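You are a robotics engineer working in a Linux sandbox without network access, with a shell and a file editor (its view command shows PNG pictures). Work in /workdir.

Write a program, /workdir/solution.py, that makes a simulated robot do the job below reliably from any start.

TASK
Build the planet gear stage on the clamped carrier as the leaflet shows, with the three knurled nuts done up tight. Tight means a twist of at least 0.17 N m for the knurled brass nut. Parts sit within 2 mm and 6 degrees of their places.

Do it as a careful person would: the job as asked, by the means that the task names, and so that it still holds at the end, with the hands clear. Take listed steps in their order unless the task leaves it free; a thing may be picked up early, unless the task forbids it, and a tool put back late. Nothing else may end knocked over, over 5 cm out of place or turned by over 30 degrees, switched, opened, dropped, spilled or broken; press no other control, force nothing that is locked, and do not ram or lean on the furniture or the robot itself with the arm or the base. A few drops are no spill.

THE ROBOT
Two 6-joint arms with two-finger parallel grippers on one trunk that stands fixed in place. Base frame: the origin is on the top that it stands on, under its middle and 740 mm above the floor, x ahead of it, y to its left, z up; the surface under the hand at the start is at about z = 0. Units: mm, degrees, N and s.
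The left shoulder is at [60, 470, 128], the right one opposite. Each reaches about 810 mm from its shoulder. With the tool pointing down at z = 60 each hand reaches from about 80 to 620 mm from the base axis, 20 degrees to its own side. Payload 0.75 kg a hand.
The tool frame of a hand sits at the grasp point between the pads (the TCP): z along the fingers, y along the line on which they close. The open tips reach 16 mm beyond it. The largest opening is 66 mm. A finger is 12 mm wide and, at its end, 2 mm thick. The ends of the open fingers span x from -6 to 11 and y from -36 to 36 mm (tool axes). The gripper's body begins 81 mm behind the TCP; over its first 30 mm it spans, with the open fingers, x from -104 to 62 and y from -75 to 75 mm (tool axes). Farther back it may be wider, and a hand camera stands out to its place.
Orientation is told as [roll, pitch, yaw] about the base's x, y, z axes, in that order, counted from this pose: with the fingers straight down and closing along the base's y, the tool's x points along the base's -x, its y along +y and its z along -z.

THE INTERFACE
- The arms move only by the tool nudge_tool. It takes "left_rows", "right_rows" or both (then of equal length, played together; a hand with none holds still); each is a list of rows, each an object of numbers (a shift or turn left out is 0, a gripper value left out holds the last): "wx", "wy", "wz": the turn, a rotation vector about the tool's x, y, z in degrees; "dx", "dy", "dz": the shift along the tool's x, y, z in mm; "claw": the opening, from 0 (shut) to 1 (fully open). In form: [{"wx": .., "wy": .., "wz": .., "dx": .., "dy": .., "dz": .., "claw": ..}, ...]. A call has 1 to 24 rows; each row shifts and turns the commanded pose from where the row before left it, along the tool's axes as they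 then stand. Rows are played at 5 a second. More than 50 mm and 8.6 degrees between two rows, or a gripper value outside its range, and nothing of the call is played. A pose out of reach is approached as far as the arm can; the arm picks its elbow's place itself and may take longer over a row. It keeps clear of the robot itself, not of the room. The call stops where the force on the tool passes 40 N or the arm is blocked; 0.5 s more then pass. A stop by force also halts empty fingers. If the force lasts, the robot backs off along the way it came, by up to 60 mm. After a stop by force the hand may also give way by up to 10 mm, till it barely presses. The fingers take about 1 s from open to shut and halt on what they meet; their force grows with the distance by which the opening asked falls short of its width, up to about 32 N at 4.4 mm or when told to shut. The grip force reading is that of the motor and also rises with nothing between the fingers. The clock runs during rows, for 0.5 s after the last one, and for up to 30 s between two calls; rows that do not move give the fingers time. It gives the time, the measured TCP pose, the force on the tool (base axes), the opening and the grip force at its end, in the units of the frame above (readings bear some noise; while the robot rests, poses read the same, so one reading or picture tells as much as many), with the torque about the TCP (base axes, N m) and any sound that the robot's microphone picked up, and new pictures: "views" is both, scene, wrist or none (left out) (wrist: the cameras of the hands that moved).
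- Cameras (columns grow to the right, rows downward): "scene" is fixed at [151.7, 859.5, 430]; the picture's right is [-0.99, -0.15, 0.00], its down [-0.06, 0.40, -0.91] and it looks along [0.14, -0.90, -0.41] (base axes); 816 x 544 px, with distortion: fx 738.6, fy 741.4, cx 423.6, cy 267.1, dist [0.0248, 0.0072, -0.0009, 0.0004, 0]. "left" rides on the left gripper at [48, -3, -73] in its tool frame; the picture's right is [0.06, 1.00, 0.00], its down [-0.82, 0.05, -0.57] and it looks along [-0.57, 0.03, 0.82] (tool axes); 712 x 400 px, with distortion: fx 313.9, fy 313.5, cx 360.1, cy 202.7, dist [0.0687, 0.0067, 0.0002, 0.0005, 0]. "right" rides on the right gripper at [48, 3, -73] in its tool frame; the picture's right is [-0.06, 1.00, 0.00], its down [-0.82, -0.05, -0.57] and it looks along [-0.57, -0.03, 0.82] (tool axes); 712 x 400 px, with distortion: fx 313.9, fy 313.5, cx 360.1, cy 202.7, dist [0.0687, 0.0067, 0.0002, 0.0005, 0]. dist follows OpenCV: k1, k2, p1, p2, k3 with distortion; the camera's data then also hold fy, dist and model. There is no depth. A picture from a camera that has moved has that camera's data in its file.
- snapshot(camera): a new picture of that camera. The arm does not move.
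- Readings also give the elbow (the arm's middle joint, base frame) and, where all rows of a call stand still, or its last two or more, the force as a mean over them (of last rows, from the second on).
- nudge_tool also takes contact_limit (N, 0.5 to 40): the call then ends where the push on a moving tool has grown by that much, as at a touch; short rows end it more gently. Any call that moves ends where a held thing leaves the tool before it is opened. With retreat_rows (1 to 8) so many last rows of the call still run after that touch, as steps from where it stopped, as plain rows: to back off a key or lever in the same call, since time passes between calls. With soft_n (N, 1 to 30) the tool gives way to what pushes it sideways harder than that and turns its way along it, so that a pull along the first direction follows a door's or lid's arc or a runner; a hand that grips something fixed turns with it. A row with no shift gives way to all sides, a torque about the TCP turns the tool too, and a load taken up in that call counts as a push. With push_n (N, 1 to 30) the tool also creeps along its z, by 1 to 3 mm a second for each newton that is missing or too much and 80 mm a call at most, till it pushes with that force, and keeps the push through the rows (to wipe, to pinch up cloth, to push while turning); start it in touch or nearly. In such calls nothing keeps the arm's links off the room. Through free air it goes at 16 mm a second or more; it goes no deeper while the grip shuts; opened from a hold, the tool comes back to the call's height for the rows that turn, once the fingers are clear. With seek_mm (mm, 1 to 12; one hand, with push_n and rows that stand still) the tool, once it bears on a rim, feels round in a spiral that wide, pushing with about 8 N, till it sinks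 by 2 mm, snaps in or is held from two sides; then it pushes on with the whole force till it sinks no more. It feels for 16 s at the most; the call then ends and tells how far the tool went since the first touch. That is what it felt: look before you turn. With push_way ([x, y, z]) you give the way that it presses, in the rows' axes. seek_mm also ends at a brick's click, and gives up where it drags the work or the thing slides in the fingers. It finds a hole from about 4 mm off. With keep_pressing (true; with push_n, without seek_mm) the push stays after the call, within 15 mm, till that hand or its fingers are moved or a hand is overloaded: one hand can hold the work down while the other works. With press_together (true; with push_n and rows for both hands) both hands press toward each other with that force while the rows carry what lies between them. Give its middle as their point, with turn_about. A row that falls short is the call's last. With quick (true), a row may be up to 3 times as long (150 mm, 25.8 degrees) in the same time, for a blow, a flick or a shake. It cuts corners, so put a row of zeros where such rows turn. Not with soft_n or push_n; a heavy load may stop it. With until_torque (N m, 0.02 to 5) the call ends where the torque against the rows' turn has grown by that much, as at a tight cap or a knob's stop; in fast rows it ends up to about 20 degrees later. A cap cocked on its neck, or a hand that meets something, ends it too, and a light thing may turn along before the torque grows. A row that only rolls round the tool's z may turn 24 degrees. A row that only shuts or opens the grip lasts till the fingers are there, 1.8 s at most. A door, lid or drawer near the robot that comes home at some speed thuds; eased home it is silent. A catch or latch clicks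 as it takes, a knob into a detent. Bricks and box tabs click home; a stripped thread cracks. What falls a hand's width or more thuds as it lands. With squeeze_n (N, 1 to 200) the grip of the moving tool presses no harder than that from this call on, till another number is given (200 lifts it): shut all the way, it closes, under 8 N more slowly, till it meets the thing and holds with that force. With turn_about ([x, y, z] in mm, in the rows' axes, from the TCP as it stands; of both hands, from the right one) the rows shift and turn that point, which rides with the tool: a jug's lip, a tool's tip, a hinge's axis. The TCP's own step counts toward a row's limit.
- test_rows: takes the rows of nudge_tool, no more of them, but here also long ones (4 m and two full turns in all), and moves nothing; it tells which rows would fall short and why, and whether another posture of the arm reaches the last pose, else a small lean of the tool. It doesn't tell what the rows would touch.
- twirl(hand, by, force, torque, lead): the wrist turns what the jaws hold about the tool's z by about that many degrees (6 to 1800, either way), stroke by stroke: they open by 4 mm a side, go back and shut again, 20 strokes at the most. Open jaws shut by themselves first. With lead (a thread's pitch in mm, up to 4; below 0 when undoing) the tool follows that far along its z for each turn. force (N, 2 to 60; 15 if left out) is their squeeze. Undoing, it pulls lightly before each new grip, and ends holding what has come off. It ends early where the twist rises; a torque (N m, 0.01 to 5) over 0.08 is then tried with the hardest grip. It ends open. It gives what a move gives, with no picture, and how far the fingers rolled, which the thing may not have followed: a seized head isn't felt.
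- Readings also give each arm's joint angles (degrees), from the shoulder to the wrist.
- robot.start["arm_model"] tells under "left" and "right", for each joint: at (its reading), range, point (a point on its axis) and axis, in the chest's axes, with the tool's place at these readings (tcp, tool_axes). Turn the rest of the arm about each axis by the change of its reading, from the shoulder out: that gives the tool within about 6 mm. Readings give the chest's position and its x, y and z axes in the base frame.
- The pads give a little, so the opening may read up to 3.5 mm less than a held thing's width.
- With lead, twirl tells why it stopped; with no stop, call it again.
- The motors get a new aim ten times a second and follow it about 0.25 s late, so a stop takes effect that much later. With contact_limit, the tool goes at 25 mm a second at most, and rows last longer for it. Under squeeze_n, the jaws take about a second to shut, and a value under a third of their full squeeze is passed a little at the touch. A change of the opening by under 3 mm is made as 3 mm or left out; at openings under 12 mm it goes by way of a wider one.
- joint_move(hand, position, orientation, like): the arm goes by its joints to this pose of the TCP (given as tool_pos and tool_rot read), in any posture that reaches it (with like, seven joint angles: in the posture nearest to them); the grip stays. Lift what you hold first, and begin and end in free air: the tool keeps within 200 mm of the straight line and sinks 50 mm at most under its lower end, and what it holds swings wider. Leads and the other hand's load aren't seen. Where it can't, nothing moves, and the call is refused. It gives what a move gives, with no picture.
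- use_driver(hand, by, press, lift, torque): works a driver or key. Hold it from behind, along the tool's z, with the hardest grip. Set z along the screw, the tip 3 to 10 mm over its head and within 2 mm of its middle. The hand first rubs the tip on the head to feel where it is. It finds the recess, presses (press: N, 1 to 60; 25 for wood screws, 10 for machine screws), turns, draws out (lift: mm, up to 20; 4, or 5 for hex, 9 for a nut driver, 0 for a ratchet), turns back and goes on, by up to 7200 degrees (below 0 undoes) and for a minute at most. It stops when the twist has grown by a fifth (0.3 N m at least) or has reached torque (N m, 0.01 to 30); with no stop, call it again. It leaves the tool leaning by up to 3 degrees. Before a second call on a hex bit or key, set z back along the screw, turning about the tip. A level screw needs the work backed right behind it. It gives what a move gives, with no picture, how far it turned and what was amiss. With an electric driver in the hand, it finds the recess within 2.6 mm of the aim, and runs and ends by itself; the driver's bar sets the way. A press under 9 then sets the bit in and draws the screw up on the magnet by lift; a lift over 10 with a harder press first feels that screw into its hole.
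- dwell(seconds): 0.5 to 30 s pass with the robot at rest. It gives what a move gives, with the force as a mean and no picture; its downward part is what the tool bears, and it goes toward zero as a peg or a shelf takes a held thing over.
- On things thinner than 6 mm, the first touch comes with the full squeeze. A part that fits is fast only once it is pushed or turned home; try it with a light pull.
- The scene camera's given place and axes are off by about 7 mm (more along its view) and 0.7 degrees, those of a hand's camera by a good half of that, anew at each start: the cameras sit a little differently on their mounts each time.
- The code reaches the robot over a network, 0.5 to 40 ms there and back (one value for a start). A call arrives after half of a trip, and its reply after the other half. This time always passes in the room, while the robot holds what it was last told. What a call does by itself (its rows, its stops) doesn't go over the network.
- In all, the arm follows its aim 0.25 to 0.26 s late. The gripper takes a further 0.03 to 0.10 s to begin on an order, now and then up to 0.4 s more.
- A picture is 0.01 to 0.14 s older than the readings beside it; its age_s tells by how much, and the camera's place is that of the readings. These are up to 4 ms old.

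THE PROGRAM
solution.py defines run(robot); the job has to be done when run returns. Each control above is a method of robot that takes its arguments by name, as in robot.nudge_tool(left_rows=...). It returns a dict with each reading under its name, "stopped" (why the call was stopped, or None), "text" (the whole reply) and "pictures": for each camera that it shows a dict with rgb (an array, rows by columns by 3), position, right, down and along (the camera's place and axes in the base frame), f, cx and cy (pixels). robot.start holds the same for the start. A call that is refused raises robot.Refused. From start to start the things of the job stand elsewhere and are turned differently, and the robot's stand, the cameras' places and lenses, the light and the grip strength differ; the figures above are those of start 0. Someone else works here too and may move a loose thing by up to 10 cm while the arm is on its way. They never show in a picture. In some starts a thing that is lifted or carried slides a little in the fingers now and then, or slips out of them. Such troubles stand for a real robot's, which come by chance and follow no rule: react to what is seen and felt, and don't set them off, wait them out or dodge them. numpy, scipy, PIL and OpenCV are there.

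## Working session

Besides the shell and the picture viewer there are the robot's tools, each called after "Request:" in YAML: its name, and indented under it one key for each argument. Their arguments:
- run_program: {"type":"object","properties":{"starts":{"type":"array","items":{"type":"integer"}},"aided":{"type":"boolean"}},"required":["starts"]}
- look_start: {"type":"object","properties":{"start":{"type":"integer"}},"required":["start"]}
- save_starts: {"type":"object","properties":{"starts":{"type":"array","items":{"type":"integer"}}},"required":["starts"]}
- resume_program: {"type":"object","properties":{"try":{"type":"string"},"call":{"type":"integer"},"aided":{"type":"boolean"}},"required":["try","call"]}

Start 0 reads:
t: 0.0
left_tool_pos: [277.2, 78.7, 270.6]
left_tool_rot: [0.8, 0.5, -0.3]
left_wrist_force: [-0.1, 0.5, -0.6]
left_wrist_torque: [-0.03, -0.03, 0.02]
left_opening: 66.0
left_grasp_force: 0.1
left_joint angles: [60.9, 20.9, 0.0, 53.0, 0.1, 107.1, 60.6]
left_elbow: [139.0, 328.1, 387.0]
right_tool_pos: [357.5, -214.9, 236.8]
right_tool_rot: [-0.6, 0.6, 0.3]
right_wrist_force: [0.4, -0.2, -0.1]
right_wrist_torque: [0.03, -0.02, 0.0]
right_opening: 66.0
right_grasp_force: 0.1
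right_joint angles: [40.6, 7.0, 0.0, 79.7, 0.0, 94.3, 40.3]
right_elbow: [131.9, -408.2, 418.9]
chest position: [0.3, -0.1, 127.9]
chest axes: [[1.0, 0.0, 0.0], [0.0, 1.0, 0.0], [0.0, 0.0, 1.0]]
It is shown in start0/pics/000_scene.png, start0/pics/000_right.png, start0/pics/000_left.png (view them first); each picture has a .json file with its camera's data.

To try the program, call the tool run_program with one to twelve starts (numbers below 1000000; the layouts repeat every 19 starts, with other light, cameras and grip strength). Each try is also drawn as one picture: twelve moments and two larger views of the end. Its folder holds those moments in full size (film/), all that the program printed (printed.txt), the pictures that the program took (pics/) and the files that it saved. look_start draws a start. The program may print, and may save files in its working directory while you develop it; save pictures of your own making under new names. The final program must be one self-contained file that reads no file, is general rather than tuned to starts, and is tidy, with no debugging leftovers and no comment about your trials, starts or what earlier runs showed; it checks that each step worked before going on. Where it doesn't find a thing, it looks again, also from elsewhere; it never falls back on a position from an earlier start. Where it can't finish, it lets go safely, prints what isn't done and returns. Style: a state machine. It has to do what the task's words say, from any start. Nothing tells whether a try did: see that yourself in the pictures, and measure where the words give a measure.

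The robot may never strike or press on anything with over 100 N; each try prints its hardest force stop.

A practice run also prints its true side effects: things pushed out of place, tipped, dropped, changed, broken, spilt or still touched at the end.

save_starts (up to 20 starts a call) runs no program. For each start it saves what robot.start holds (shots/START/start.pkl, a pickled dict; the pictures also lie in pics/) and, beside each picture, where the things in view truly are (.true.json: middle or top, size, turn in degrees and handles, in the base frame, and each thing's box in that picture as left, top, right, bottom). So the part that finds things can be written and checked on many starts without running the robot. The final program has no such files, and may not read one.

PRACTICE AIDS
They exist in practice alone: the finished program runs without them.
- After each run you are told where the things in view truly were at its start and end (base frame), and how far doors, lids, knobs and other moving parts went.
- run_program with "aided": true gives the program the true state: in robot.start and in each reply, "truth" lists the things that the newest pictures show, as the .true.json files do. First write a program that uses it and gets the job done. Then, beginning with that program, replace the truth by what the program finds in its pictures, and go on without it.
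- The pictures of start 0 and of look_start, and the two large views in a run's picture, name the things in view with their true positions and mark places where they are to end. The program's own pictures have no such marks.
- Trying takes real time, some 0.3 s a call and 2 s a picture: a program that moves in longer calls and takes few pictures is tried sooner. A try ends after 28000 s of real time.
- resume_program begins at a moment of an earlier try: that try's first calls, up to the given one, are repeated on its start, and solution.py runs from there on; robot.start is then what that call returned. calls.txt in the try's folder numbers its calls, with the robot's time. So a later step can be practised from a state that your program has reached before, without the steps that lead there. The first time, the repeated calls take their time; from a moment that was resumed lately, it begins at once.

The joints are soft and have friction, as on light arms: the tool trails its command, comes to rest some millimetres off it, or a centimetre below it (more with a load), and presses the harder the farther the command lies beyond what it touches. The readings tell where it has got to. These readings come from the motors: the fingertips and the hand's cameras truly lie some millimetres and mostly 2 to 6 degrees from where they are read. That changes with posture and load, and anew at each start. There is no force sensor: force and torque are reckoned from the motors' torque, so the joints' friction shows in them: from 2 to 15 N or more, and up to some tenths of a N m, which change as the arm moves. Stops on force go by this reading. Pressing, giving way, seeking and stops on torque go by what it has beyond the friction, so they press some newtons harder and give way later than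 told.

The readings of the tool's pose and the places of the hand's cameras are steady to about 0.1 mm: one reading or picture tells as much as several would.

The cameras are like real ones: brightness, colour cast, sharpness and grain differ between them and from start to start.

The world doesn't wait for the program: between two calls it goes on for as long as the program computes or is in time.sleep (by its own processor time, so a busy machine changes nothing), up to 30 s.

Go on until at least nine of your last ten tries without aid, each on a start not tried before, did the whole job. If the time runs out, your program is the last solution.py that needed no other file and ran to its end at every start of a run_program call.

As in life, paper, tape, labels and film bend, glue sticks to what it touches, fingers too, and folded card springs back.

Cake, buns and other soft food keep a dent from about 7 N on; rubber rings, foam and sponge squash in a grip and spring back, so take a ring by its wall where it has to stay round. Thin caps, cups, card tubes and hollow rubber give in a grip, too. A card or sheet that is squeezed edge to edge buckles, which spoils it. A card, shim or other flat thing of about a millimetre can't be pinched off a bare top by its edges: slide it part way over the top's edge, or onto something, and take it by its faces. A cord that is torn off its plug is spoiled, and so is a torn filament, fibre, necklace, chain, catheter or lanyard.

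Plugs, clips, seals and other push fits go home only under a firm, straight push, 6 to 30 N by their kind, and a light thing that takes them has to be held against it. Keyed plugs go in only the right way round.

```bash
cd /workdir; ls -laR . | head -50; nproc; free -g; python3 -c "import numpy, scipy, cv2, PIL, sys; print(sys.version, numpy.__version__, scipy.__version__, cv2.__version__, PIL.__version__)"
```

```text
.:
total 16
drwxr-xr-x  4 agent agent 4096 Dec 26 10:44 .
drwxr-xr-x 22 root  root  4096 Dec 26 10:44 ..
drwxr-xr-x  2 agent agent 4096 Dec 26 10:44 pics
drwxr-xr-x  3 agent agent 4096 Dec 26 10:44 start0

./pics:
total 8
drwxr-xr-x 2 agent agent 4096 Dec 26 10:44 .
drwxr-xr-x 4 agent agent 4096 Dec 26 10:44 ..

./start0:
total 12
drwxr-xr-x 3 agent agent 4096 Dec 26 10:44 .
drwxr-xr-x 4 agent agent 4096 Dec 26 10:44 ..
drwxr-xr-x 2 agent agent 4096 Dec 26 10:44 pics

./start0/pics:
total 1228
drwxr-xr-x 2 agent agent   4096 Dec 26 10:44 .
drwxr-xr-x 3 agent agent   4096 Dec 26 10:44 ..
-rw-r--r-- 1 agent agent    269 Jan  1  1970 000_left.json
-rw-r--r-- 1 agent agent 349124 Jan  1  1970 000_left.png
-rw-r--r-- 1 agent agent    273 Jan  1  1970 000_right.json
-rw-r--r-- 1 agent agent 305057 Jan  1  1970 000_right.png
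-rw-r--r-- 1 agent agent    272 Jan  1  1970 000_scene.json
-rw-r--r-- 1 agent agent 576253 Jan  1  1970 000_scene.png
2
               total        used        free      shared  buff/cache   available
Mem:               3           0           3           0           0           3
Swap:              0           0           0
3.13.15 (main, Aug  5 2026, 12:25:43) [GCC 15.3.0] 2.3.5 1.16.1 4.12.0 12.3.0
```

View /workdir/start0/pics/000_scene.png

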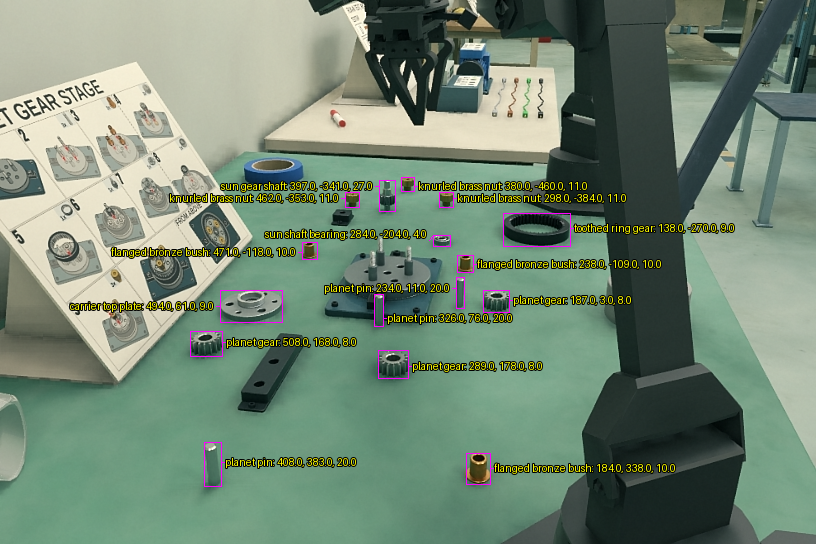

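View /workdir/start0/pics/000_right.png

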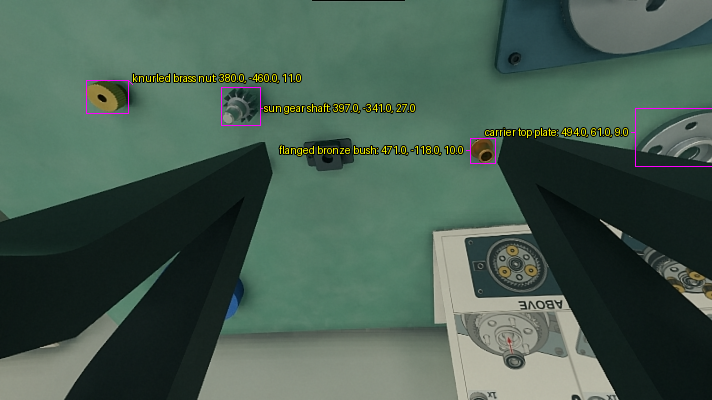

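View /workdir/start0/pics/000_left.png

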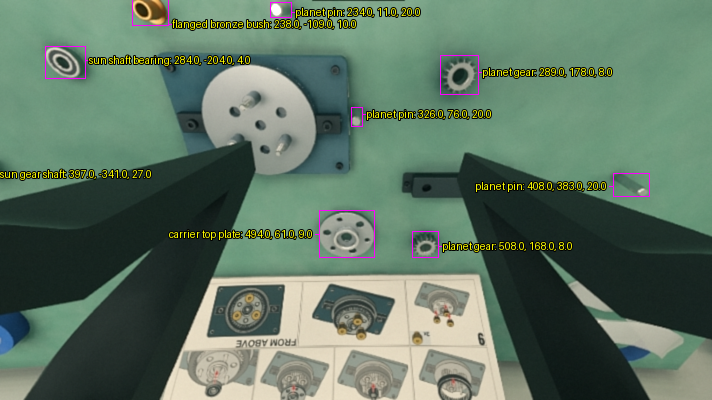

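Request:
save_starts:
  starts: [0,1,2,3,4,5,6,7,8,9,10,11,12,13,14,15,16,17,18]

```text
shots/0: start.pkl, pics/000_scene.true.json, pics/000_right.true.json, pics/000_left.true.json
shots/1: start.pkl, pics/000_scene.true.json, pics/000_right.true.json, pics/000_left.true.json
shots/2: start.pkl, pics/000_scene.true.json, pics/000_right.true.json, pics/000_left.true.json
shots/3: start.pkl, pics/000_scene.true.json, pics/000_right.true.json, pics/000_left.true.json
shots/4: start.pkl, pics/000_scene.true.json, pics/000_right.true.json, pics/000_left.true.json
shots/5: start.pkl, pics/000_scene.true.json, pics/000_right.true.json, pics/000_left.true.json
shots/6: start.pkl, pics/000_scene.true.json, pics/000_right.true.json, pics/000_left.true.json
shots/7: start.pkl, pics/000_scene.true.json, pics/000_right.true.json, pics/000_left.true.json
shots/8: start.pkl, pics/000_scene.true.json, pics/000_right.true.json, pics/000_left.true.json
shots/9: start.pkl, pics/000_scene.true.json, pics/000_right.true.json, pics/000_left.true.json
shots/10: start.pkl, pics/000_scene.true.json, pics/000_right.true.json, pics/000_left.true.json
shots/11: start.pkl, pics/000_scene.true.json, pics/000_right.true.json, pics/000_left.true.json
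shots/12: start.pkl, pics/000_scene.true.json, pics/000_right.true.json, pics/000_left.true.json
shots/13: start.pkl, pics/000_scene.true.json, pics/000_right.true.json, pics/000_left.true.json
shots/14: start.pkl, pics/000_scene.true.json, pics/000_right.true.json, pics/000_left.true.json
shots/15: start.pkl, pics/000_scene.true.json, pics/000_right.true.json, pics/000_left.true.json
shots/16: start.pkl, pics/000_scene.true.json, pics/000_right.true.json, pics/000_left.true.json
shots/17: start.pkl, pics/000_scene.true.json, pics/000_right.true.json, pics/000_left.true.json
shots/18: start.pkl, pics/000_scene.true.json, pics/000_right.true.json, pics/000_left.true.json
```

```bash
cd /workdir; cat start0/pics/*.json; echo; ls -R shots | head -30; ls pics | head; pip list 2>/dev/null
```

```text
{"position": [230.5, 74.6, 344.3], "right": [-0.0539, 0.9984, 0.0147], "down": [0.8222, 0.036, 0.568], "along": [0.5666, 0.0426, -0.8229], "f": 313.9, "cx": 360.1, "cy": 202.7, "fy": 313.5, "dist": [0.0687, 0.0067, 0.0002, 0.0005, 0], "model": "radial", "age_s": 0.016}{"position": [311.2, -212.1, 310.3], "right": [0.0548, 0.9984, -0.0107], "down": [0.8235, -0.0391, 0.566], "along": [0.5647, -0.0398, -0.8244], "f": 313.9, "cx": 360.1, "cy": 202.7, "fy": 313.5, "dist": [0.0687, 0.0067, 0.0002, 0.0005, 0], "model": "radial", "age_s": 0.04}{"position": [151.7, 859.5, 430.0], "right": [-0.9882, -0.1533, 0.0], "down": [-0.0622, 0.401, -0.914], "along": [0.1401, -0.9032, -0.4058], "f": 738.6, "cx": 423.6, "cy": 267.1, "fy": 741.4, "dist": [0.0248, 0.0072, -0.0009, 0.0004, 0], "model": "radial", "age_s": 0.027}
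shots:
0
1
10
11
12
13
14
15
16
17
18
2
3
4
5
6
7
8
9

shots/0:
pics
start.pkl

shots/0/pics:
000_left.json
000_left.png
000_left.true.json
000_right.json
```

```bash
cd /workdir; cat shots/0/pics/000_scene.true.json; echo; echo; cat shots/0/pics/000_left.true.json; echo; python3 -c "
import pickle, pprint
s=pickle.load(open('shots/0/start.pkl','rb'))
for k,v in s.items():
    if k=='pictures':
        for c,p in v.items(): print(c,{a:(b if a!='rgb' else b.shape) for a,b in p.items()})
    else: print(k); pprint.pprint(v, width=200)
"; which gcc cc g++ clang; python3 -c "import torch" ; python3 -c "import sklearn"; python3 -c "import numba"; python3 -c "import matplotlib"; python3 -c "import mujoco"; ls $(python3 -c "import numpy,os; print(os.path.dirname(os.path.dirname(numpy.__file__)))")
```

```text
{"time_s": 0.0, "things": [{"name": "planet pin", "centre": [326.0, 76.0, 20.0], "size": [10.0, 10.0, 39.0], "yaw": 144.0, "tilt": 0, "foot_top_z": [0.0, 39.0], "box": [374, 294, 383, 326]}, {"name": "flanged bronze bush", "centre": [471.0, -118.0, 10.0], "size": [22.0, 22.0, 19.0], "yaw": -74.0, "tilt": 0, "foot_top_z": [0.0, 19.0], "box": [302, 242, 317, 259]}, {"name": "planet gear", "centre": [508.0, 168.0, 8.0], "size": [33.0, 33.0, 16.0], "yaw": -12.0, "tilt": 0, "foot_top_z": [0.0, 16.0], "box": [190, 331, 222, 356]}, {"name": "planet pin", "centre": [408.0, 383.0, 20.0], "size": [10.0, 10.0, 39.0], "yaw": 68.0, "tilt": 0, "foot_top_z": [0.0, 39.0], "box": [204, 442, 221, 486]}, {"name": "flanged bronze bush", "centre": [238.0, -109.0, 10.0], "size": [22.0, 22.0, 19.0], "yaw": 102.0, "tilt": 0, "foot_top_z": [0.0, 19.0], "box": [457, 255, 473, 272]}, {"name": "planet gear", "centre": [187.0, 3.0, 8.0], "size": [33.0, 33.0, 16.0], "yaw": 71.0, "tilt": 0, "foot_top_z":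 [0.0, 16.0], "box": [483, 290, 509, 312]}, {"name": "planet pin", "centre": [234.0, 11.0, 20.0], "size": [10.0, 10.0, 39.0], "yaw": 42.0, "tilt": 0, "foot_top_z": [0.0, 39.0], "box": [456, 277, 464, 308]}, {"name": "flanged bronze bush", "centre": [184.0, 338.0, 10.0], "size": [22.0, 22.0, 19.0], "yaw": -130.0, "tilt": 0, "foot_top_z": [0.0, 19.0], "box": [466, 453, 490, 484]}, {"name": "planet gear", "centre": [289.0, 178.0, 8.0], "size": [33.0, 33.0, 16.0], "yaw": 31.0, "tilt": 0, "foot_top_z": [0.0, 16.0], "box": [378, 350, 408, 378]}, {"name": "toothed ring gear", "centre": [138.0, -270.0, 9.0], "size": [106.0, 106.0, 18.0], "yaw": -43.0, "tilt": 0, "foot_top_z": [0.0, 18.0], "box": [503, 213, 570, 246]}, {"name": "sun gear shaft", "centre": [397.0, -341.0, 27.0], "size": [27.0, 27.0, 54.0], "yaw": -100.0, "tilt": 0, "foot_top_z": [0.0, 54.0], "box": [379, 180, 395, 211]}, {"name": "carrier top plate", "centre": [494.0, 61.0, 9.0], "size": [76.0, 76.0, 17.0], "yaw": -73.0, "tilt": 0, "foot_top_z": [0.0, 17.0], "box": [220, 290, 282, 322]}, {"name": "sun shaft bearing", "centre": [284.0, -204.0, 4.0], "size": [26.0, 26.0, 8.0], "yaw": 136.0, "tilt": 0, "foot_top_z": [0.0, 8.0], "box": [433, 235, 450, 246]}, {"name": "knurled brass nut", "centre": [380.0, -460.0, 11.0], "size": [24.0, 24.0, 22.0], "yaw": 154.0, "tilt": 0, "foot_top_z": [0.0, 22.0], "box": [401, 177, 414, 191]}, {"name": "knurled brass nut", "centre": [298.0, -384.0, 11.0], "size": [24.0, 24.0, 22.0], "yaw": -7.0, "tilt": 0, "foot_top_z": [0.0, 22.0], "box": [439, 192, 453, 207]}, {"name": "knurled brass nut", "centre": [462.0, -353.0, 11.0], "size": [24.0, 24.0, 22.0], "yaw": -166.0, "tilt": 0, "foot_top_z": [0.0, 22.0], "box": [345, 192, 359, 207]}]}

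{"time_s": 0.0, "things": [{"name": "planet pin", "centre": [326.0, 76.0, 20.0], "size": [10.0, 10.0, 39.0], "yaw": 144.0, "tilt": 0, "foot_top_z": [0.0, 39.0], "box": [351, 107, 362, 126]}, {"name": "flanged bronze bush", "centre": [471.0, -118.0, 10.0], "size": [22.0, 22.0, 19.0], "yaw": -74.0, "tilt": 0, "foot_top_z": [0.0, 19.0]}, {"name": "planet gear", "centre": [508.0, 168.0, 8.0], "size": [33.0, 33.0, 16.0], "yaw": -12.0, "tilt": 0, "foot_top_z": [0.0, 16.0], "box": [412, 231, 438, 257]}, {"name": "planet pin", "centre": [408.0, 383.0, 20.0], "size": [10.0, 10.0, 39.0], "yaw": 68.0, "tilt": 0, "foot_top_z": [0.0, 39.0], "box": [613, 173, 649, 196]}, {"name": "flanged bronze bush", "centre": [238.0, -109.0, 10.0], "size": [22.0, 22.0, 19.0], "yaw": 102.0, "tilt": 0, "foot_top_z": [0.0, 19.0], "box": [132, -6, 168, 25]}, {"name": "planet gear", "centre": [187.0, 3.0, 8.0], "size": [33.0, 33.0, 16.0], "yaw": 71.0, "tilt": 0, "foot_top_z": [0.0, 16.0]}, {"name": "planet pin", "centre": [234.0, 11.0, 20.0], "size": [10.0, 10.0, 39.0], "yaw": 42.0, "tilt": 0, "foot_top_z": [0.0, 39.0], "box": [270, 2, 291, 17]}, {"name": "flanged bronze bush", "centre": [184.0, 338.0, 10.0], "size": [22.0, 22.0, 19.0], "yaw": -130.0, "tilt": 0, "foot_top_z": [0.0, 19.0]}, {"name": "planet gear", "centre": [289.0, 178.0, 8.0], "size": [33.0, 33.0, 16.0], "yaw": 31.0, "tilt": 0, "foot_top_z": [0.0, 16.0], "box": [440, 55, 478, 94]}, {"name": "toothed ring gear", "centre": [138.0, -270.0, 9.0], "size": [106.0, 106.0, 18.0], "yaw": -43.0, "tilt": 0, "foot_top_z": [0.0, 18.0]}, {"name": "sun gear shaft", "centre": [397.0, -341.0, 27.0], "size": [27.0, 27.0, 54.0], "yaw": -100.0, "tilt": 0, "foot_top_z": [0.0, 54.0], "box": [-27, 162, -6, 187]}, {"name": "carrier top plate", "centre": [494.0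, 61.0, 9.0], "size": [76.0, 76.0, 17.0], "yaw": -73.0, "tilt": 0, "foot_top_z": [0.0, 17.0], "box": [319, 210, 374, 257]}, {"name": "sun shaft bearing", "centre": [284.0, -204.0, 4.0], "size": [26.0, 26.0, 8.0], "yaw": 136.0, "tilt": 0, "foot_top_z": [0.0, 8.0], "box": [45, 46, 85, 78]}, {"name": "knurled brass nut", "centre": [380.0, -460.0, 11.0], "size": [24.0, 24.0, 22.0], "yaw": 154.0, "tilt": 0, "foot_top_z": [0.0, 22.0]}, {"name": "knurled brass nut", "centre": [298.0, -384.0, 11.0], "size": [24.0, 24.0, 22.0], "yaw": -7.0, "tilt": 0, "foot_top_z": [0.0, 22.0]}, {"name": "knurled brass nut", "centre": [462.0, -353.0, 11.0], "size": [24.0, 24.0, 22.0], "yaw": -166.0, "tilt": 0, "foot_top_z": [0.0, 22.0]}]}
stopped
None
text
('t: 0.0\n'
 'left_tool_pos: [277.2, 78.7, 270.6]\n'
 'left_tool_rot: [0.8, 0.5, -0.3]\n'
 'left_wrist_force: [-0.1, 0.5, -0.6]\n'
 'left_wrist_torque: [-0.03, -0.03, 0.02]\n'
 'left_opening: 66.0\n'
 'left_grasp_force: 0.1\n'
 'left_joint angles: [60.9, 20.9, 0.0, 53.0, 0.1, 107.1, 60.6]\n'
 'left_elbow: [139.0, 328.1, 387.0]\n'
 'right_tool_pos: [357.5, -214.9, 236.8]\n'
 'right_tool_rot: [-0.6, 0.6, 0.3]\n'
 'right_wrist_force: [0.4, -0.2, -0.1]\n'
 'right_wrist_torque: [0.03, -0.02, 0.0]\n'
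 'right_opening: 66.0\n'
 'right_grasp_force: 0.1\n'
 'right_joint angles: [40.6, 7.0, 0.0, 79.7, 0.0, 94.3, 40.3]\n'
 'right_elbow: [131.9, -408.2, 418.9]\n'
 'chest position: [0.3, -0.1, 127.9]\n'
 'chest axes: [[1.0, 0.0, 0.0], [0.0, 1.0, 0.0], [0.0, 0.0, 1.0]]')
t
0.0
left_tool_pos
[277.2, 78.7, 270.6]
left_tool_rot
[0.8, 0.5, -0.3]
left_wrist_force
[-0.1, 0.5, -0.6]
left_wrist_torque
[-0.03, -0.03, 0.02]
left_opening
66.0
left_grasp_force
0.1
left_joint angles
[60.9, 20.9, 0.0, 53.0, 0.1, 107.1, 60.6]
left_elbow
[139.0, 328.1, 387.0]
right_tool_pos
[357.5, -214.9, 236.8]
right_tool_rot
[-0.6, 0.6, 0.3]
right_wrist_force
[0.4, -0.2, -0.1]
right_wrist_torque
[0.03, -0.02, 0.0]
right_opening
66.0
right_grasp_force
0.1
right_joint angles
[40.6, 7.0, 0.0, 79.7, 0.0, 94.3, 40.3]
right_elbow
[131.9, -408.2, 418.9]
chest position
[0.3, -0.1, 127.9]
chest axes
[[1.0, 0.0, 0.0], [0.0, 1.0, 0.0], [0.0, 0.0, 1.0]]
scene {'position': array([151.7, 859.5, 430. ]), 'right': array([-0.9882, -0.1533,  0.    ]), 'down': array([-0.0622,  0.401 , -0.914 ]), 'along': array([ 0.1401, -0.9032, -0.4058]), 'f': 738.6, 'cx': 423.6, 'cy': 267.1, 'fy': 741.4, 'dist': array([ 0.0248,  0.0072, -0.0009,  0.0004,  0.    ]), 'model': 'radial', 'age_s': 0.027, 'rgb': (544, 816, 3)}
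right {'position': array([ 311.2, -212.1,  310.3]), 'right': array([ 0.0548,  0.9984, -0.0107]), 'down': array([ 0.8235, -0.0391,  0.566 ]), 'along': array([ 0.5647, -0.0398, -0.8244]), 'f': 313.9, 'cx': 360.1, 'cy': 202.7, 'fy': 313.5, 'dist': array([0.0687, 0.0067, 0.0002, 0.0005, 0.    ]), 'model': 'radial', 'age_s': 0.04, 'rgb': (400, 712, 3)}
left {'position': array([230.5,  74.6, 344.3]), 'right': array([-0.0539,  0.9984,  0.0147]), 'down': array([0.8222, 0.036 , 0.568 ]), 'along': array([ 0.5666,  0.0426, -0.8229]), 'f': 313.9, 'cx': 360.1, 'cy': 202.7, 'fy': 313.5, 'dist': array([0.0687, 0.0067, 0.0002, 0.0005, 0.    ]), 'model': 'radial', 'age_s': 0.016, 'rgb': (400, 712, 3)}
arm_model
{'left': {'at': [60.93, 20.91, 0.0, 52.99, 0.1, 107.06, 60.57],
          'axis': [[0.0, 0.0, -1.0], [0.874, 0.4859, 0.0], [0.0, 0.0, 0.0], [0.874, 0.4859, 0.0], [-0.4668, 0.8398, -0.2772], [0.8743, 0.4855, -0.0017], [0.0097, -0.014, 0.9999]],
          'point': [[60.0, 470.0, -48.0], [60.0, 470.0, 0.0], [60.0, 470.0, 0.0], [139.1, 327.8, 259.0], [232.4, 159.8, 314.5], [279.1, 75.9, 342.2], [278.1, 77.3, 237.5]],
          'range': [[-175.0, 175.0], [-104.0, 70.0], [0.0, 0.0], [2.0, 178.0], [-175.0, 175.0], [-105.0, 126.0], [-175.0, 175.0]],
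          'slides': [False, False, False, False, False, False, False],
          'tcp': [277.3, 78.7, 142.5],
          'tool_axes': [[-0.9999, 0.0059, 0.0089], [0.006, 0.9999, 0.0139], [-0.0089, 0.014, -0.9999]]},
 'right': {'at': [40.61, 6.95, 0.0, 79.66, 0.0, 94.27, 40.29],
           'axis': [[0.0, 0.0, 1.0], [-0.6509, 0.7592, 0.0], [0.0, 0.0, 0.0], [-0.6509, 0.7592, 0.0], [0.7578, 0.6498, 0.059], [-0.6509, 0.7592, 0.0], [-0.0118, -0.0101, -0.9999]],
           'point': [[60.0, -470.0, -48.0], [60.0, -470.0, 0.0], [60.0, -470.0, 0.0], [132.5, -407.9, 290.6], [284.0, -277.9, 302.4], [359.8, -212.9, 308.3], [358.6, -214.0, 203.6]],
           'range': [[-175.0, 175.0], [-104.0, 70.0], [0.0, 0.0], [2.0, 178.0], [-175.0, 175.0], [-105.0, 126.0], [-175.0, 175.0]],
           'slides': [False, False, False, False, False, False, False],
           'tcp': [357.5, -215.0, 108.6],
           'tool_axes': [[-0.9999, -0.0048, 0.011], [-0.0049, 0.9999, -0.01], [-0.011, -0.0101, -0.9999]]}}
OpenGL
PIL
__pycache__
absl
absl_py-2.2.2.dist-info
etils
etils-1.12.0.dist-info
fsspec
fsspec-2024.12.0.dist-info
glfw
glfw-2.10.0.dist-info
importlib_resources
importlib_resources-6.4.4.dist-info
mujoco
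mujoco-3.10.0.dist-info
mujoco.libs
numpy
numpy-2.3.5.dist-info
numpy.libs
pillow-12.3.0.dist-info
pillow.libs
pyopengl-3.1.10.dist-info
scipy
scipy-1.16.1.dist-info
scipy.libs
typing_extensions-4.15.0.dist-info
typing_extensions.py
zipp
zipp-3.21.0.dist-infowhich: no gcc in (/usr/local/sbin:/usr/local/bin:/usr/sbin:/usr/bin:/sbin:/bin)
which: no cc in (/usr/local/sbin:/usr/local/bin:/usr/sbin:/usr/bin:/sbin:/bin)
which: no g++ in (/usr/local/sbin:/usr/local/bin:/usr/sbin:/usr/bin:/sbin:/bin)
which: no clang in (/usr/local/sbin:/usr/local/bin:/usr/sbin:/usr/bin:/sbin:/bin)
Traceback (most recent call last):
  File "<string>", line 1, in <module>
    import torch
ModuleNotFoundError: No module named 'torch'
Traceback (most recent call last):
  File "<string>", line 1, in <module>
    import sklearn
ModuleNotFoundError: No module named 'sklearn'
Traceback (most recent call last):
  File "<string>", line 1, in <module>
    import numba
ModuleNotFoundError: No module named 'numba'
Traceback (most recent call last):
  File "<string>", line 1, in <module>
    import matplotlib
ModuleNotFoundError: No module named 'matplotlib'
```

```bash
cd /workdir; mkdir -p tmp; cat > tmp/mont.py <<'E'
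import sys, cv2, numpy as np
def mont(files, out, cols=2, scale=1.0):
    ims=[cv2.imread(f) if isinstance(f,str) else f for f in files]
    ims=[cv2.resize(i,None,fx=scale,fy=scale,interpolation=cv2.INTER_AREA if scale<1 else cv2.INTER_CUBIC) if scale!=1 else i for i in ims]
    h=max(i.shape[0] for i in ims); w=max(i.shape[1] for i in ims)
    rows=(len(ims)+cols-1)//cols
    M=np.zeros((rows*h,cols*w,3),np.uint8)
    for k,i in enumerate(ims):
        M[k//cols*h:k//cols*h+i.shape[0], k%cols*w:k%cols*w+i.shape[1]]=i
    cv2.imwrite(out,M)
if __name__=='__main__':
    mont(sys.argv[4:], sys.argv[1], int(sys.argv[2]), float(sys.argv[3]))
E
python3 tmp/mont.py tmp/m1.png 2 1 shots/{1,2,3,4}/pics/000_scene.png
python3 tmp/mont.py tmp/m2.png 2 1 shots/{5,6,7,8}/pics/000_scene.png
python3 -c "
import cv2
i=cv2.imread('shots/0/pics/000_scene.png')
cv2.imwrite('tmp/a.png',cv2.resize(i[50:400,0:270],None,fx=4,fy=4,interpolation=cv2.INTER_CUBIC))
"
```

```text
(no output)
```

View /workdir/tmp/m1.png

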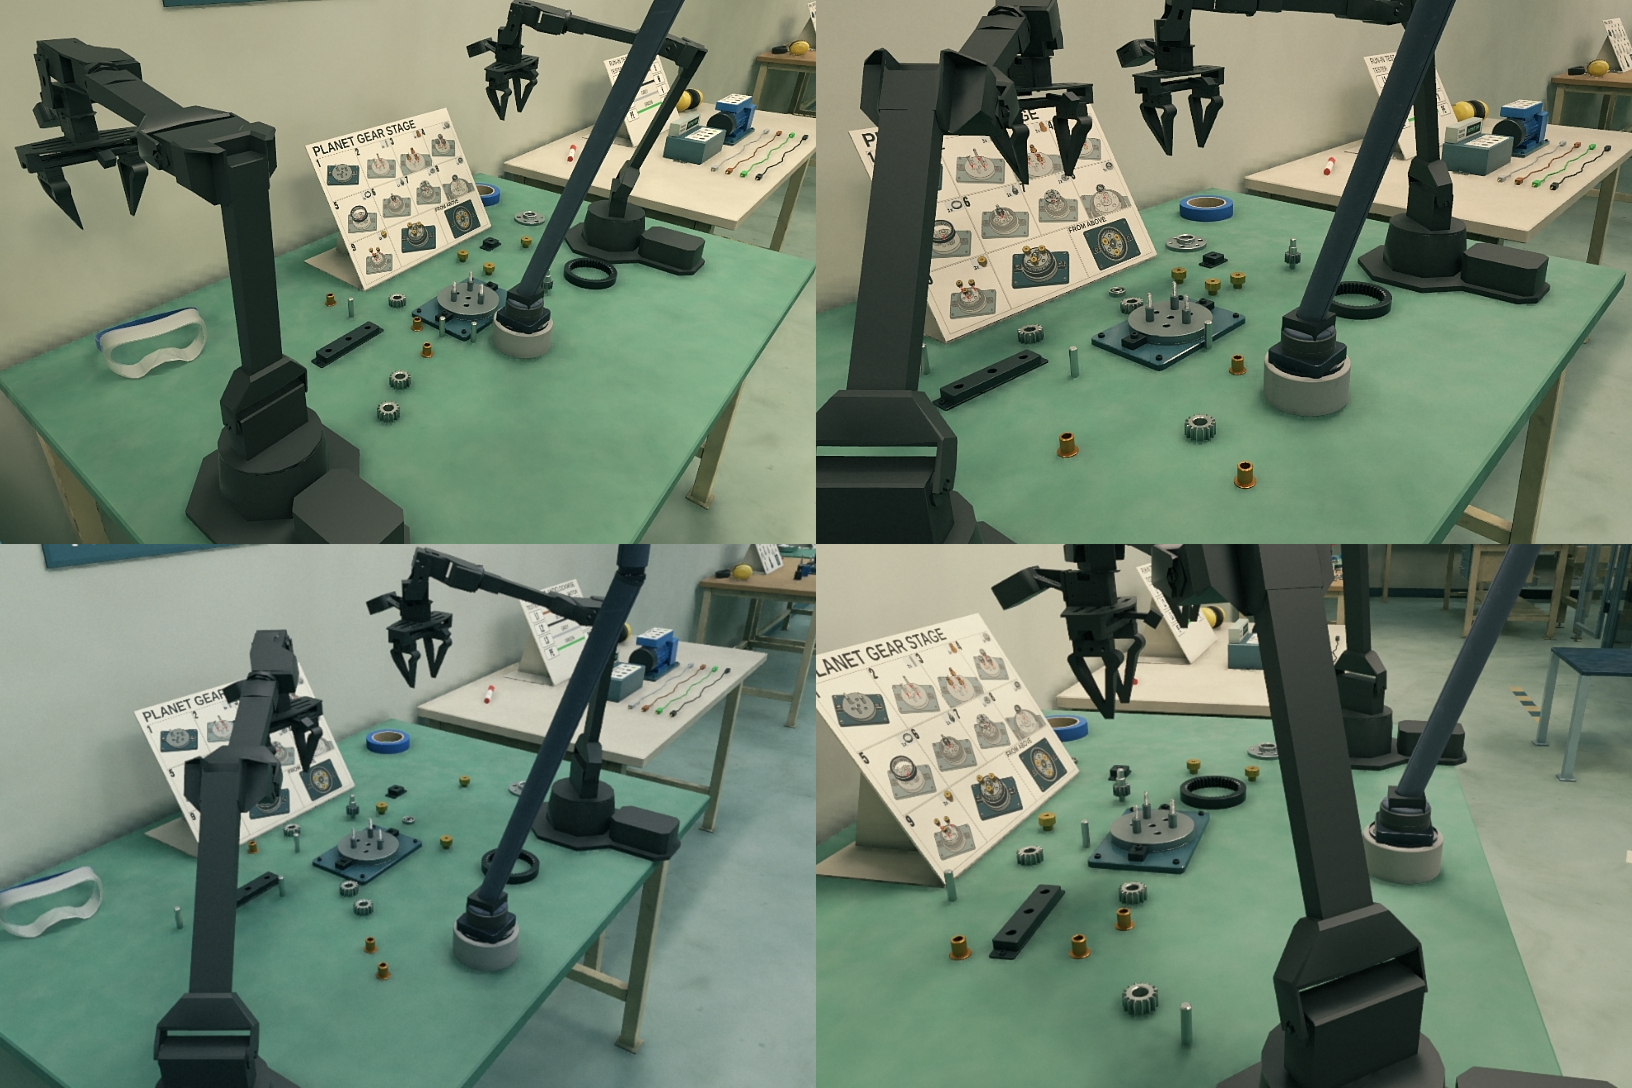

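View /workdir/tmp/a.png

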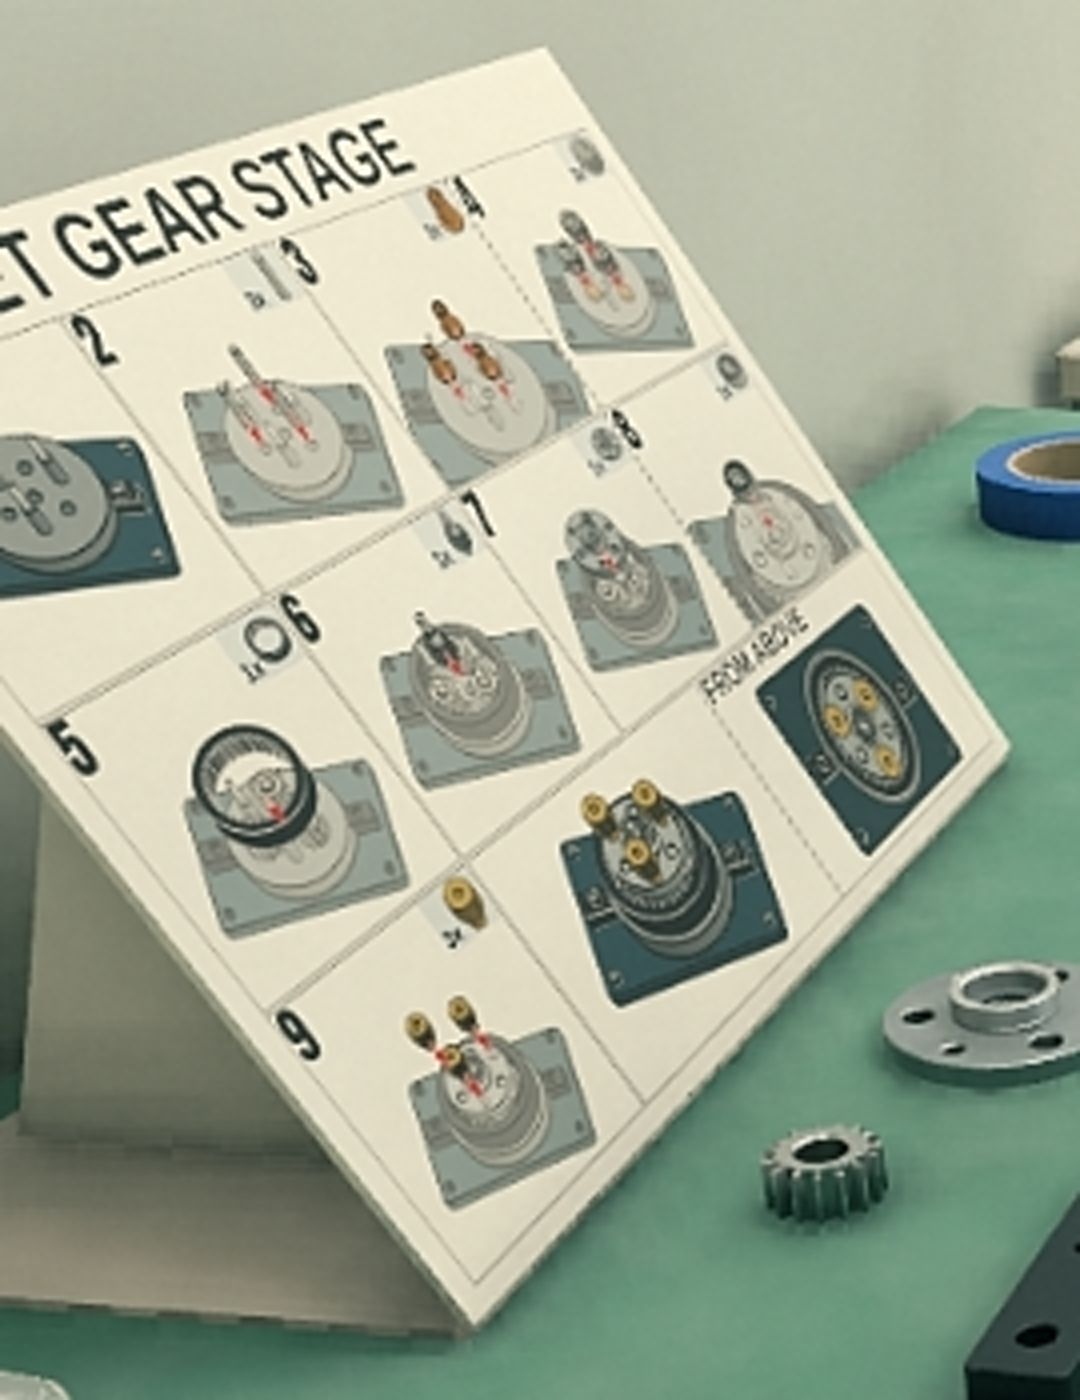

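```bash
cd /workdir; cat > tmp/lay.py <<'E'
import json, pickle, cv2, numpy as np
from mont import mont
ims=[]
col={'planet pin':(255,255,255),'flanged bronze bush':(0,128,255),'planet gear':(180,180,180),'toothed ring gear':(255,0,0),'sun gear shaft':(0,0,255),'carrier top plate':(255,255,0),'sun shaft bearing':(255,0,255),'knurled brass nut':(0,255,255)}
allp={}
for s in range(19):
    T={}
    for c in ('scene','left','right'):
        for t in json.load(open(f'shots/{s}/pics/000_{c}.true.json'))['things']:
            T[(t['name'],tuple(t['centre']))]=t
    st=pickle.load(open(f'shots/{s}/start.pkl','rb'))
    print(s,len(T),st['left_tool_pos'],st['right_tool_pos'],st['left_tool_rot'],st['pictures']['scene']['position'],st['pictures']['left']['f'],st['pictures']['left']['rgb'].shape,st['pictures']['left']['dist'][:2],st['arm_model']['left']['point'][1], st['chest position'])
    im=np.zeros((260,420,3),np.uint8)
    for t in T.values():
        x,y,z=t['centre']; allp.setdefault(t['name'],[]).append((x,y,t['tilt'],*t['foot_top_z']))
        cv2.circle(im,(int(210-y/3),int(230-x/3)),max(2,int(t['size'][0]/6)),col.get(t['name'],(0,255,0)),-1 if t['size'][0]<50 else 1)
    for y in (470,-470): cv2.circle(im,(int(210-y/3),int(230-60/3)),25,(90,90,90),1)
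    cv2.putText(im,str(s),(5,20),0,.6,(255,255,255)); cv2.rectangle(im,(0,0),(419,259),(80,80,80))
    ims.append(im)
mont(ims,'tmp/a.png',4)
for k,v in allp.items():
    v=np.array(v); print(k,len(v),v.min(0),v.max(0))
E
PYTHONPATH=tmp python3 tmp/lay.py
```

```text
Traceback (most recent call last):
  File "/workdir/tmp/lay.py", line 1, in <module>
    import json, pickle, cv2, numpy as np
ModuleNotFoundError: No module named 'cv2'
```

View /workdir/tmp/a.png

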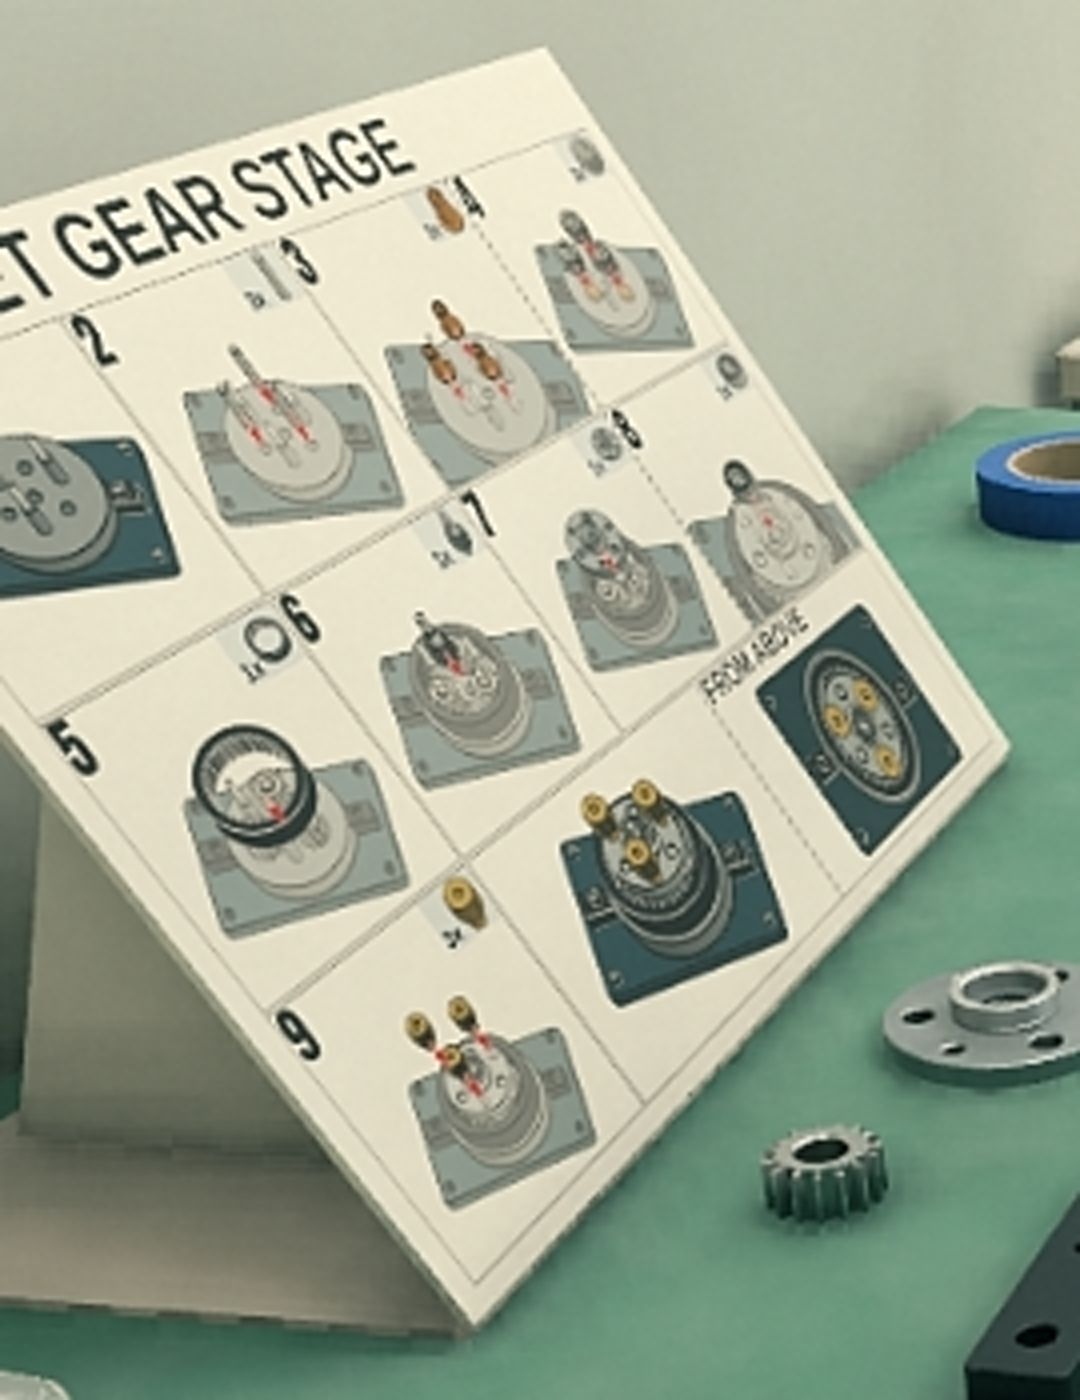

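```bash
cd /workdir; echo $PYTHONPATH; python3 tmp/lay.py
```

```text
0 16 [277.2, 78.7, 270.6] [357.5, -214.9, 236.8] [0.8, 0.5, -0.3] [151.7 859.5 430. ] 313.9 (400, 712, 3) [0.0687 0.0067] [60.0, 470.0, 0.0] [0.3, -0.1, 127.9]
1 16 [396.4, 470.2, 281.6] [294.3, -373.8, 286.8] [0.1, 0.8, 0.0] [-435.6  766.5  608.3] 313.9 (400, 712, 3) [0.0687 0.0067] [60.0, 470.0, 0.0] [-0.0, 0.0, 128.1]
2 16 [346.3, 67.6, 234.8] [316.6, -155.3, 236.3] [0.7, 0.6, -0.3] [-390.9  655.3  445.1] 313.9 (400, 712, 3) [0.0687 0.0067] [60.0, 470.0, 0.0] [-0.1, -0.1, 127.9]
3 16 [348.6, 51.1, 235.0] [314.1, -275.1, 322.2] [0.8, 0.5, -0.3] [-458.2  812.8  703.4] 313.9 (400, 712, 3) [0.0687 0.0067] [60.0, 470.0, 0.0] [-0.1, -0.0, 128.0]
4 16 [336.2, 105.2, 235.4] [313.1, -163.2, 290.2] [0.8, 0.6, -0.3] [ 70.  881.3 432.6] 313.9 (400, 712, 3) [0.0687 0.0067] [60.0, 470.0, 0.0] [0.0, 0.0, 127.8]
5 16 [326.9, 130.9, 235.8] [343.4, -82.1, 234.8] [0.6, 0.6, -0.3] [-216.9 1210.2  496.4] 313.9 (400, 712, 3) [0.0687 0.0067] [60.0, 470.0, 0.0] [0.0, -0.1, 128.0]
6 16 [323.8, 139.3, 235.9] [321.5, -145.5, 262.7] [0.7, 0.5, -0.3] [-463.6 -638.6  590.2] 313.9 (400, 712, 3) [0.0687 0.0067] [60.0, 470.0, 0.0] [-0.1, 0.0, 127.9]
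7 15 [316.8, 155.9, 236.0] [325.7, -134.6, 235.6] [0.7, 0.5, -0.2] [  -3.7 -908.3  503. ] 313.9 (400, 712, 3) [0.0687 0.0067] [60.0, 470.0, 0.0] [0.1, 0.1, 128.0]
8 16 [327.2, 132.2, 235.8] [313.3, -161.7, 274.1] [0.7, 0.5, -0.3] [231.6 895.3 372. ] 313.9 (400, 712, 3) [0.0687 0.0067] [60.0, 470.0, 0.0] [-0.1, 0.3, 128.0]
9 16 [346.2, 69.1, 234.6] [314.0, -161.2, 283.4] [0.7, 0.5, -0.2] [-420.4  502.2  482.1] 313.9 (400, 712, 3) [0.0687 0.0067] [60.0, 470.0, 0.0] [-0.0, -0.1, 128.0]
10 16 [335.8, 107.1, 260.0] [319.8, -147.8, 236.0] [0.6, 0.6, -0.3] [-407.9 -734.   461.2] 313.9 (400, 712, 3) [0.0687 0.0067] [60.0, 470.0, 0.0] [-0.0, -0.1, 128.1]
11 16 [315.6, 159.5, 290.2] [344.6, -78.6, 234.9] [0.7, 0.5, -0.2] [-85.  870.9 458.8] 313.9 (400, 712, 3) [0.0687 0.0067] [60.0, 470.0, 0.0] [-0.0, 0.2, 128.1]
12 16 [322.6, 142.7, 235.9] [318.3, -150.8, 259.5] [0.7, 0.5, -0.2] [-473.3  685.7  441.6] 313.9 (400, 712, 3) [0.0687 0.0067] [60.0, 470.0, 0.0] [-0.0, -0.0, 127.9]
13 16 [307.8, 173.2, 236.2] [261.4, -119.9, 287.0] [0.7, 0.5, -0.2] [  54.  -963.1  359.5] 313.9 (400, 712, 3) [0.0687 0.0067] [60.0, 470.0, 0.0] [-0.2, -0.0, 128.0]
14 16 [318.7, 153.0, 283.0] [276.2, -83.1, 267.9] [0.6, 0.5, -0.1] [-329.2 -537.8  485.7] 313.9 (400, 712, 3) [0.0687 0.0067] [60.0, 470.0, 0.0] [-0.1, 0.1, 128.1]
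15 16 [331.5, 120.1, 258.6] [318.5, -152.8, 236.1] [0.7, 0.6, -0.3] [-432.   706.4  401.2] 313.9 (400, 712, 3) [0.0687 0.0067] [60.0, 470.0, 0.0] [-0.0, -0.2, 128.3]
16 16 [333.8, 113.1, 235.2] [315.9, -157.8, 236.2] [0.8, 0.6, -0.3] [189.3 868.6 521.1] 313.9 (400, 712, 3) [0.0687 0.0067] [60.0, 470.0, 0.0] [0.0, 0.0, 127.9]
17 15 [341.9, 86.1, 235.2] [305.0, -178.3, 283.2] [0.8, 0.5, -0.2] [  55.4 -804.6  420.7] 313.9 (400, 712, 3) [0.0687 0.0067] [60.0, 470.0, 0.0] [0.0, -0.1, 128.0]
18 16 [346.2, 65.6, 234.6] [310.9, -279.8, 299.5] [0.9, 0.6, -0.3] [-171.5 1087.7  611.8] 313.9 (400, 712, 3) [0.0687 0.0067] [60.0, 470.0, 0.0] [-0.1, 0.1, 127.9]
planet pin 55 [  62. -179.    0.    0.   39.] [615. 432.   0.   0.  39.]
flanged bronze bush 54 [ -41. -179.    0.    0.   19.] [565. 415.   0.   0.  19.]
planet gear 55 [  42. -103.    0.    0.   16.] [537. 457.   0.   0.  16.]
toothed ring gear 19 [  21. -427.    0.    0.   18.] [434. -86.   0.   0.  18.]
sun gear shaft 19 [  57. -414.    0.    0.   54.] [481.  75.   0.   0.  54.]
carrier top plate 19 [ 223. -557.    0.    0.   17.] [529.  61.   0.   0.  17.]
sun shaft bearing 17 [ 126. -325.    0.    0.    8.] [602. -40.   0.   0.   8.]
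knurled brass nut 56 [  62. -498.    0.    0.   22.] [667.  65.   0.   0.  22.]
safety goggles 1 [455. 425.   1.  -1.  76.] [455. 425.   1.  -1.  76.]
leaflet 7 [ 579. -111.    0.    0.  265.] [702. 119.   0.   0. 265.]
```

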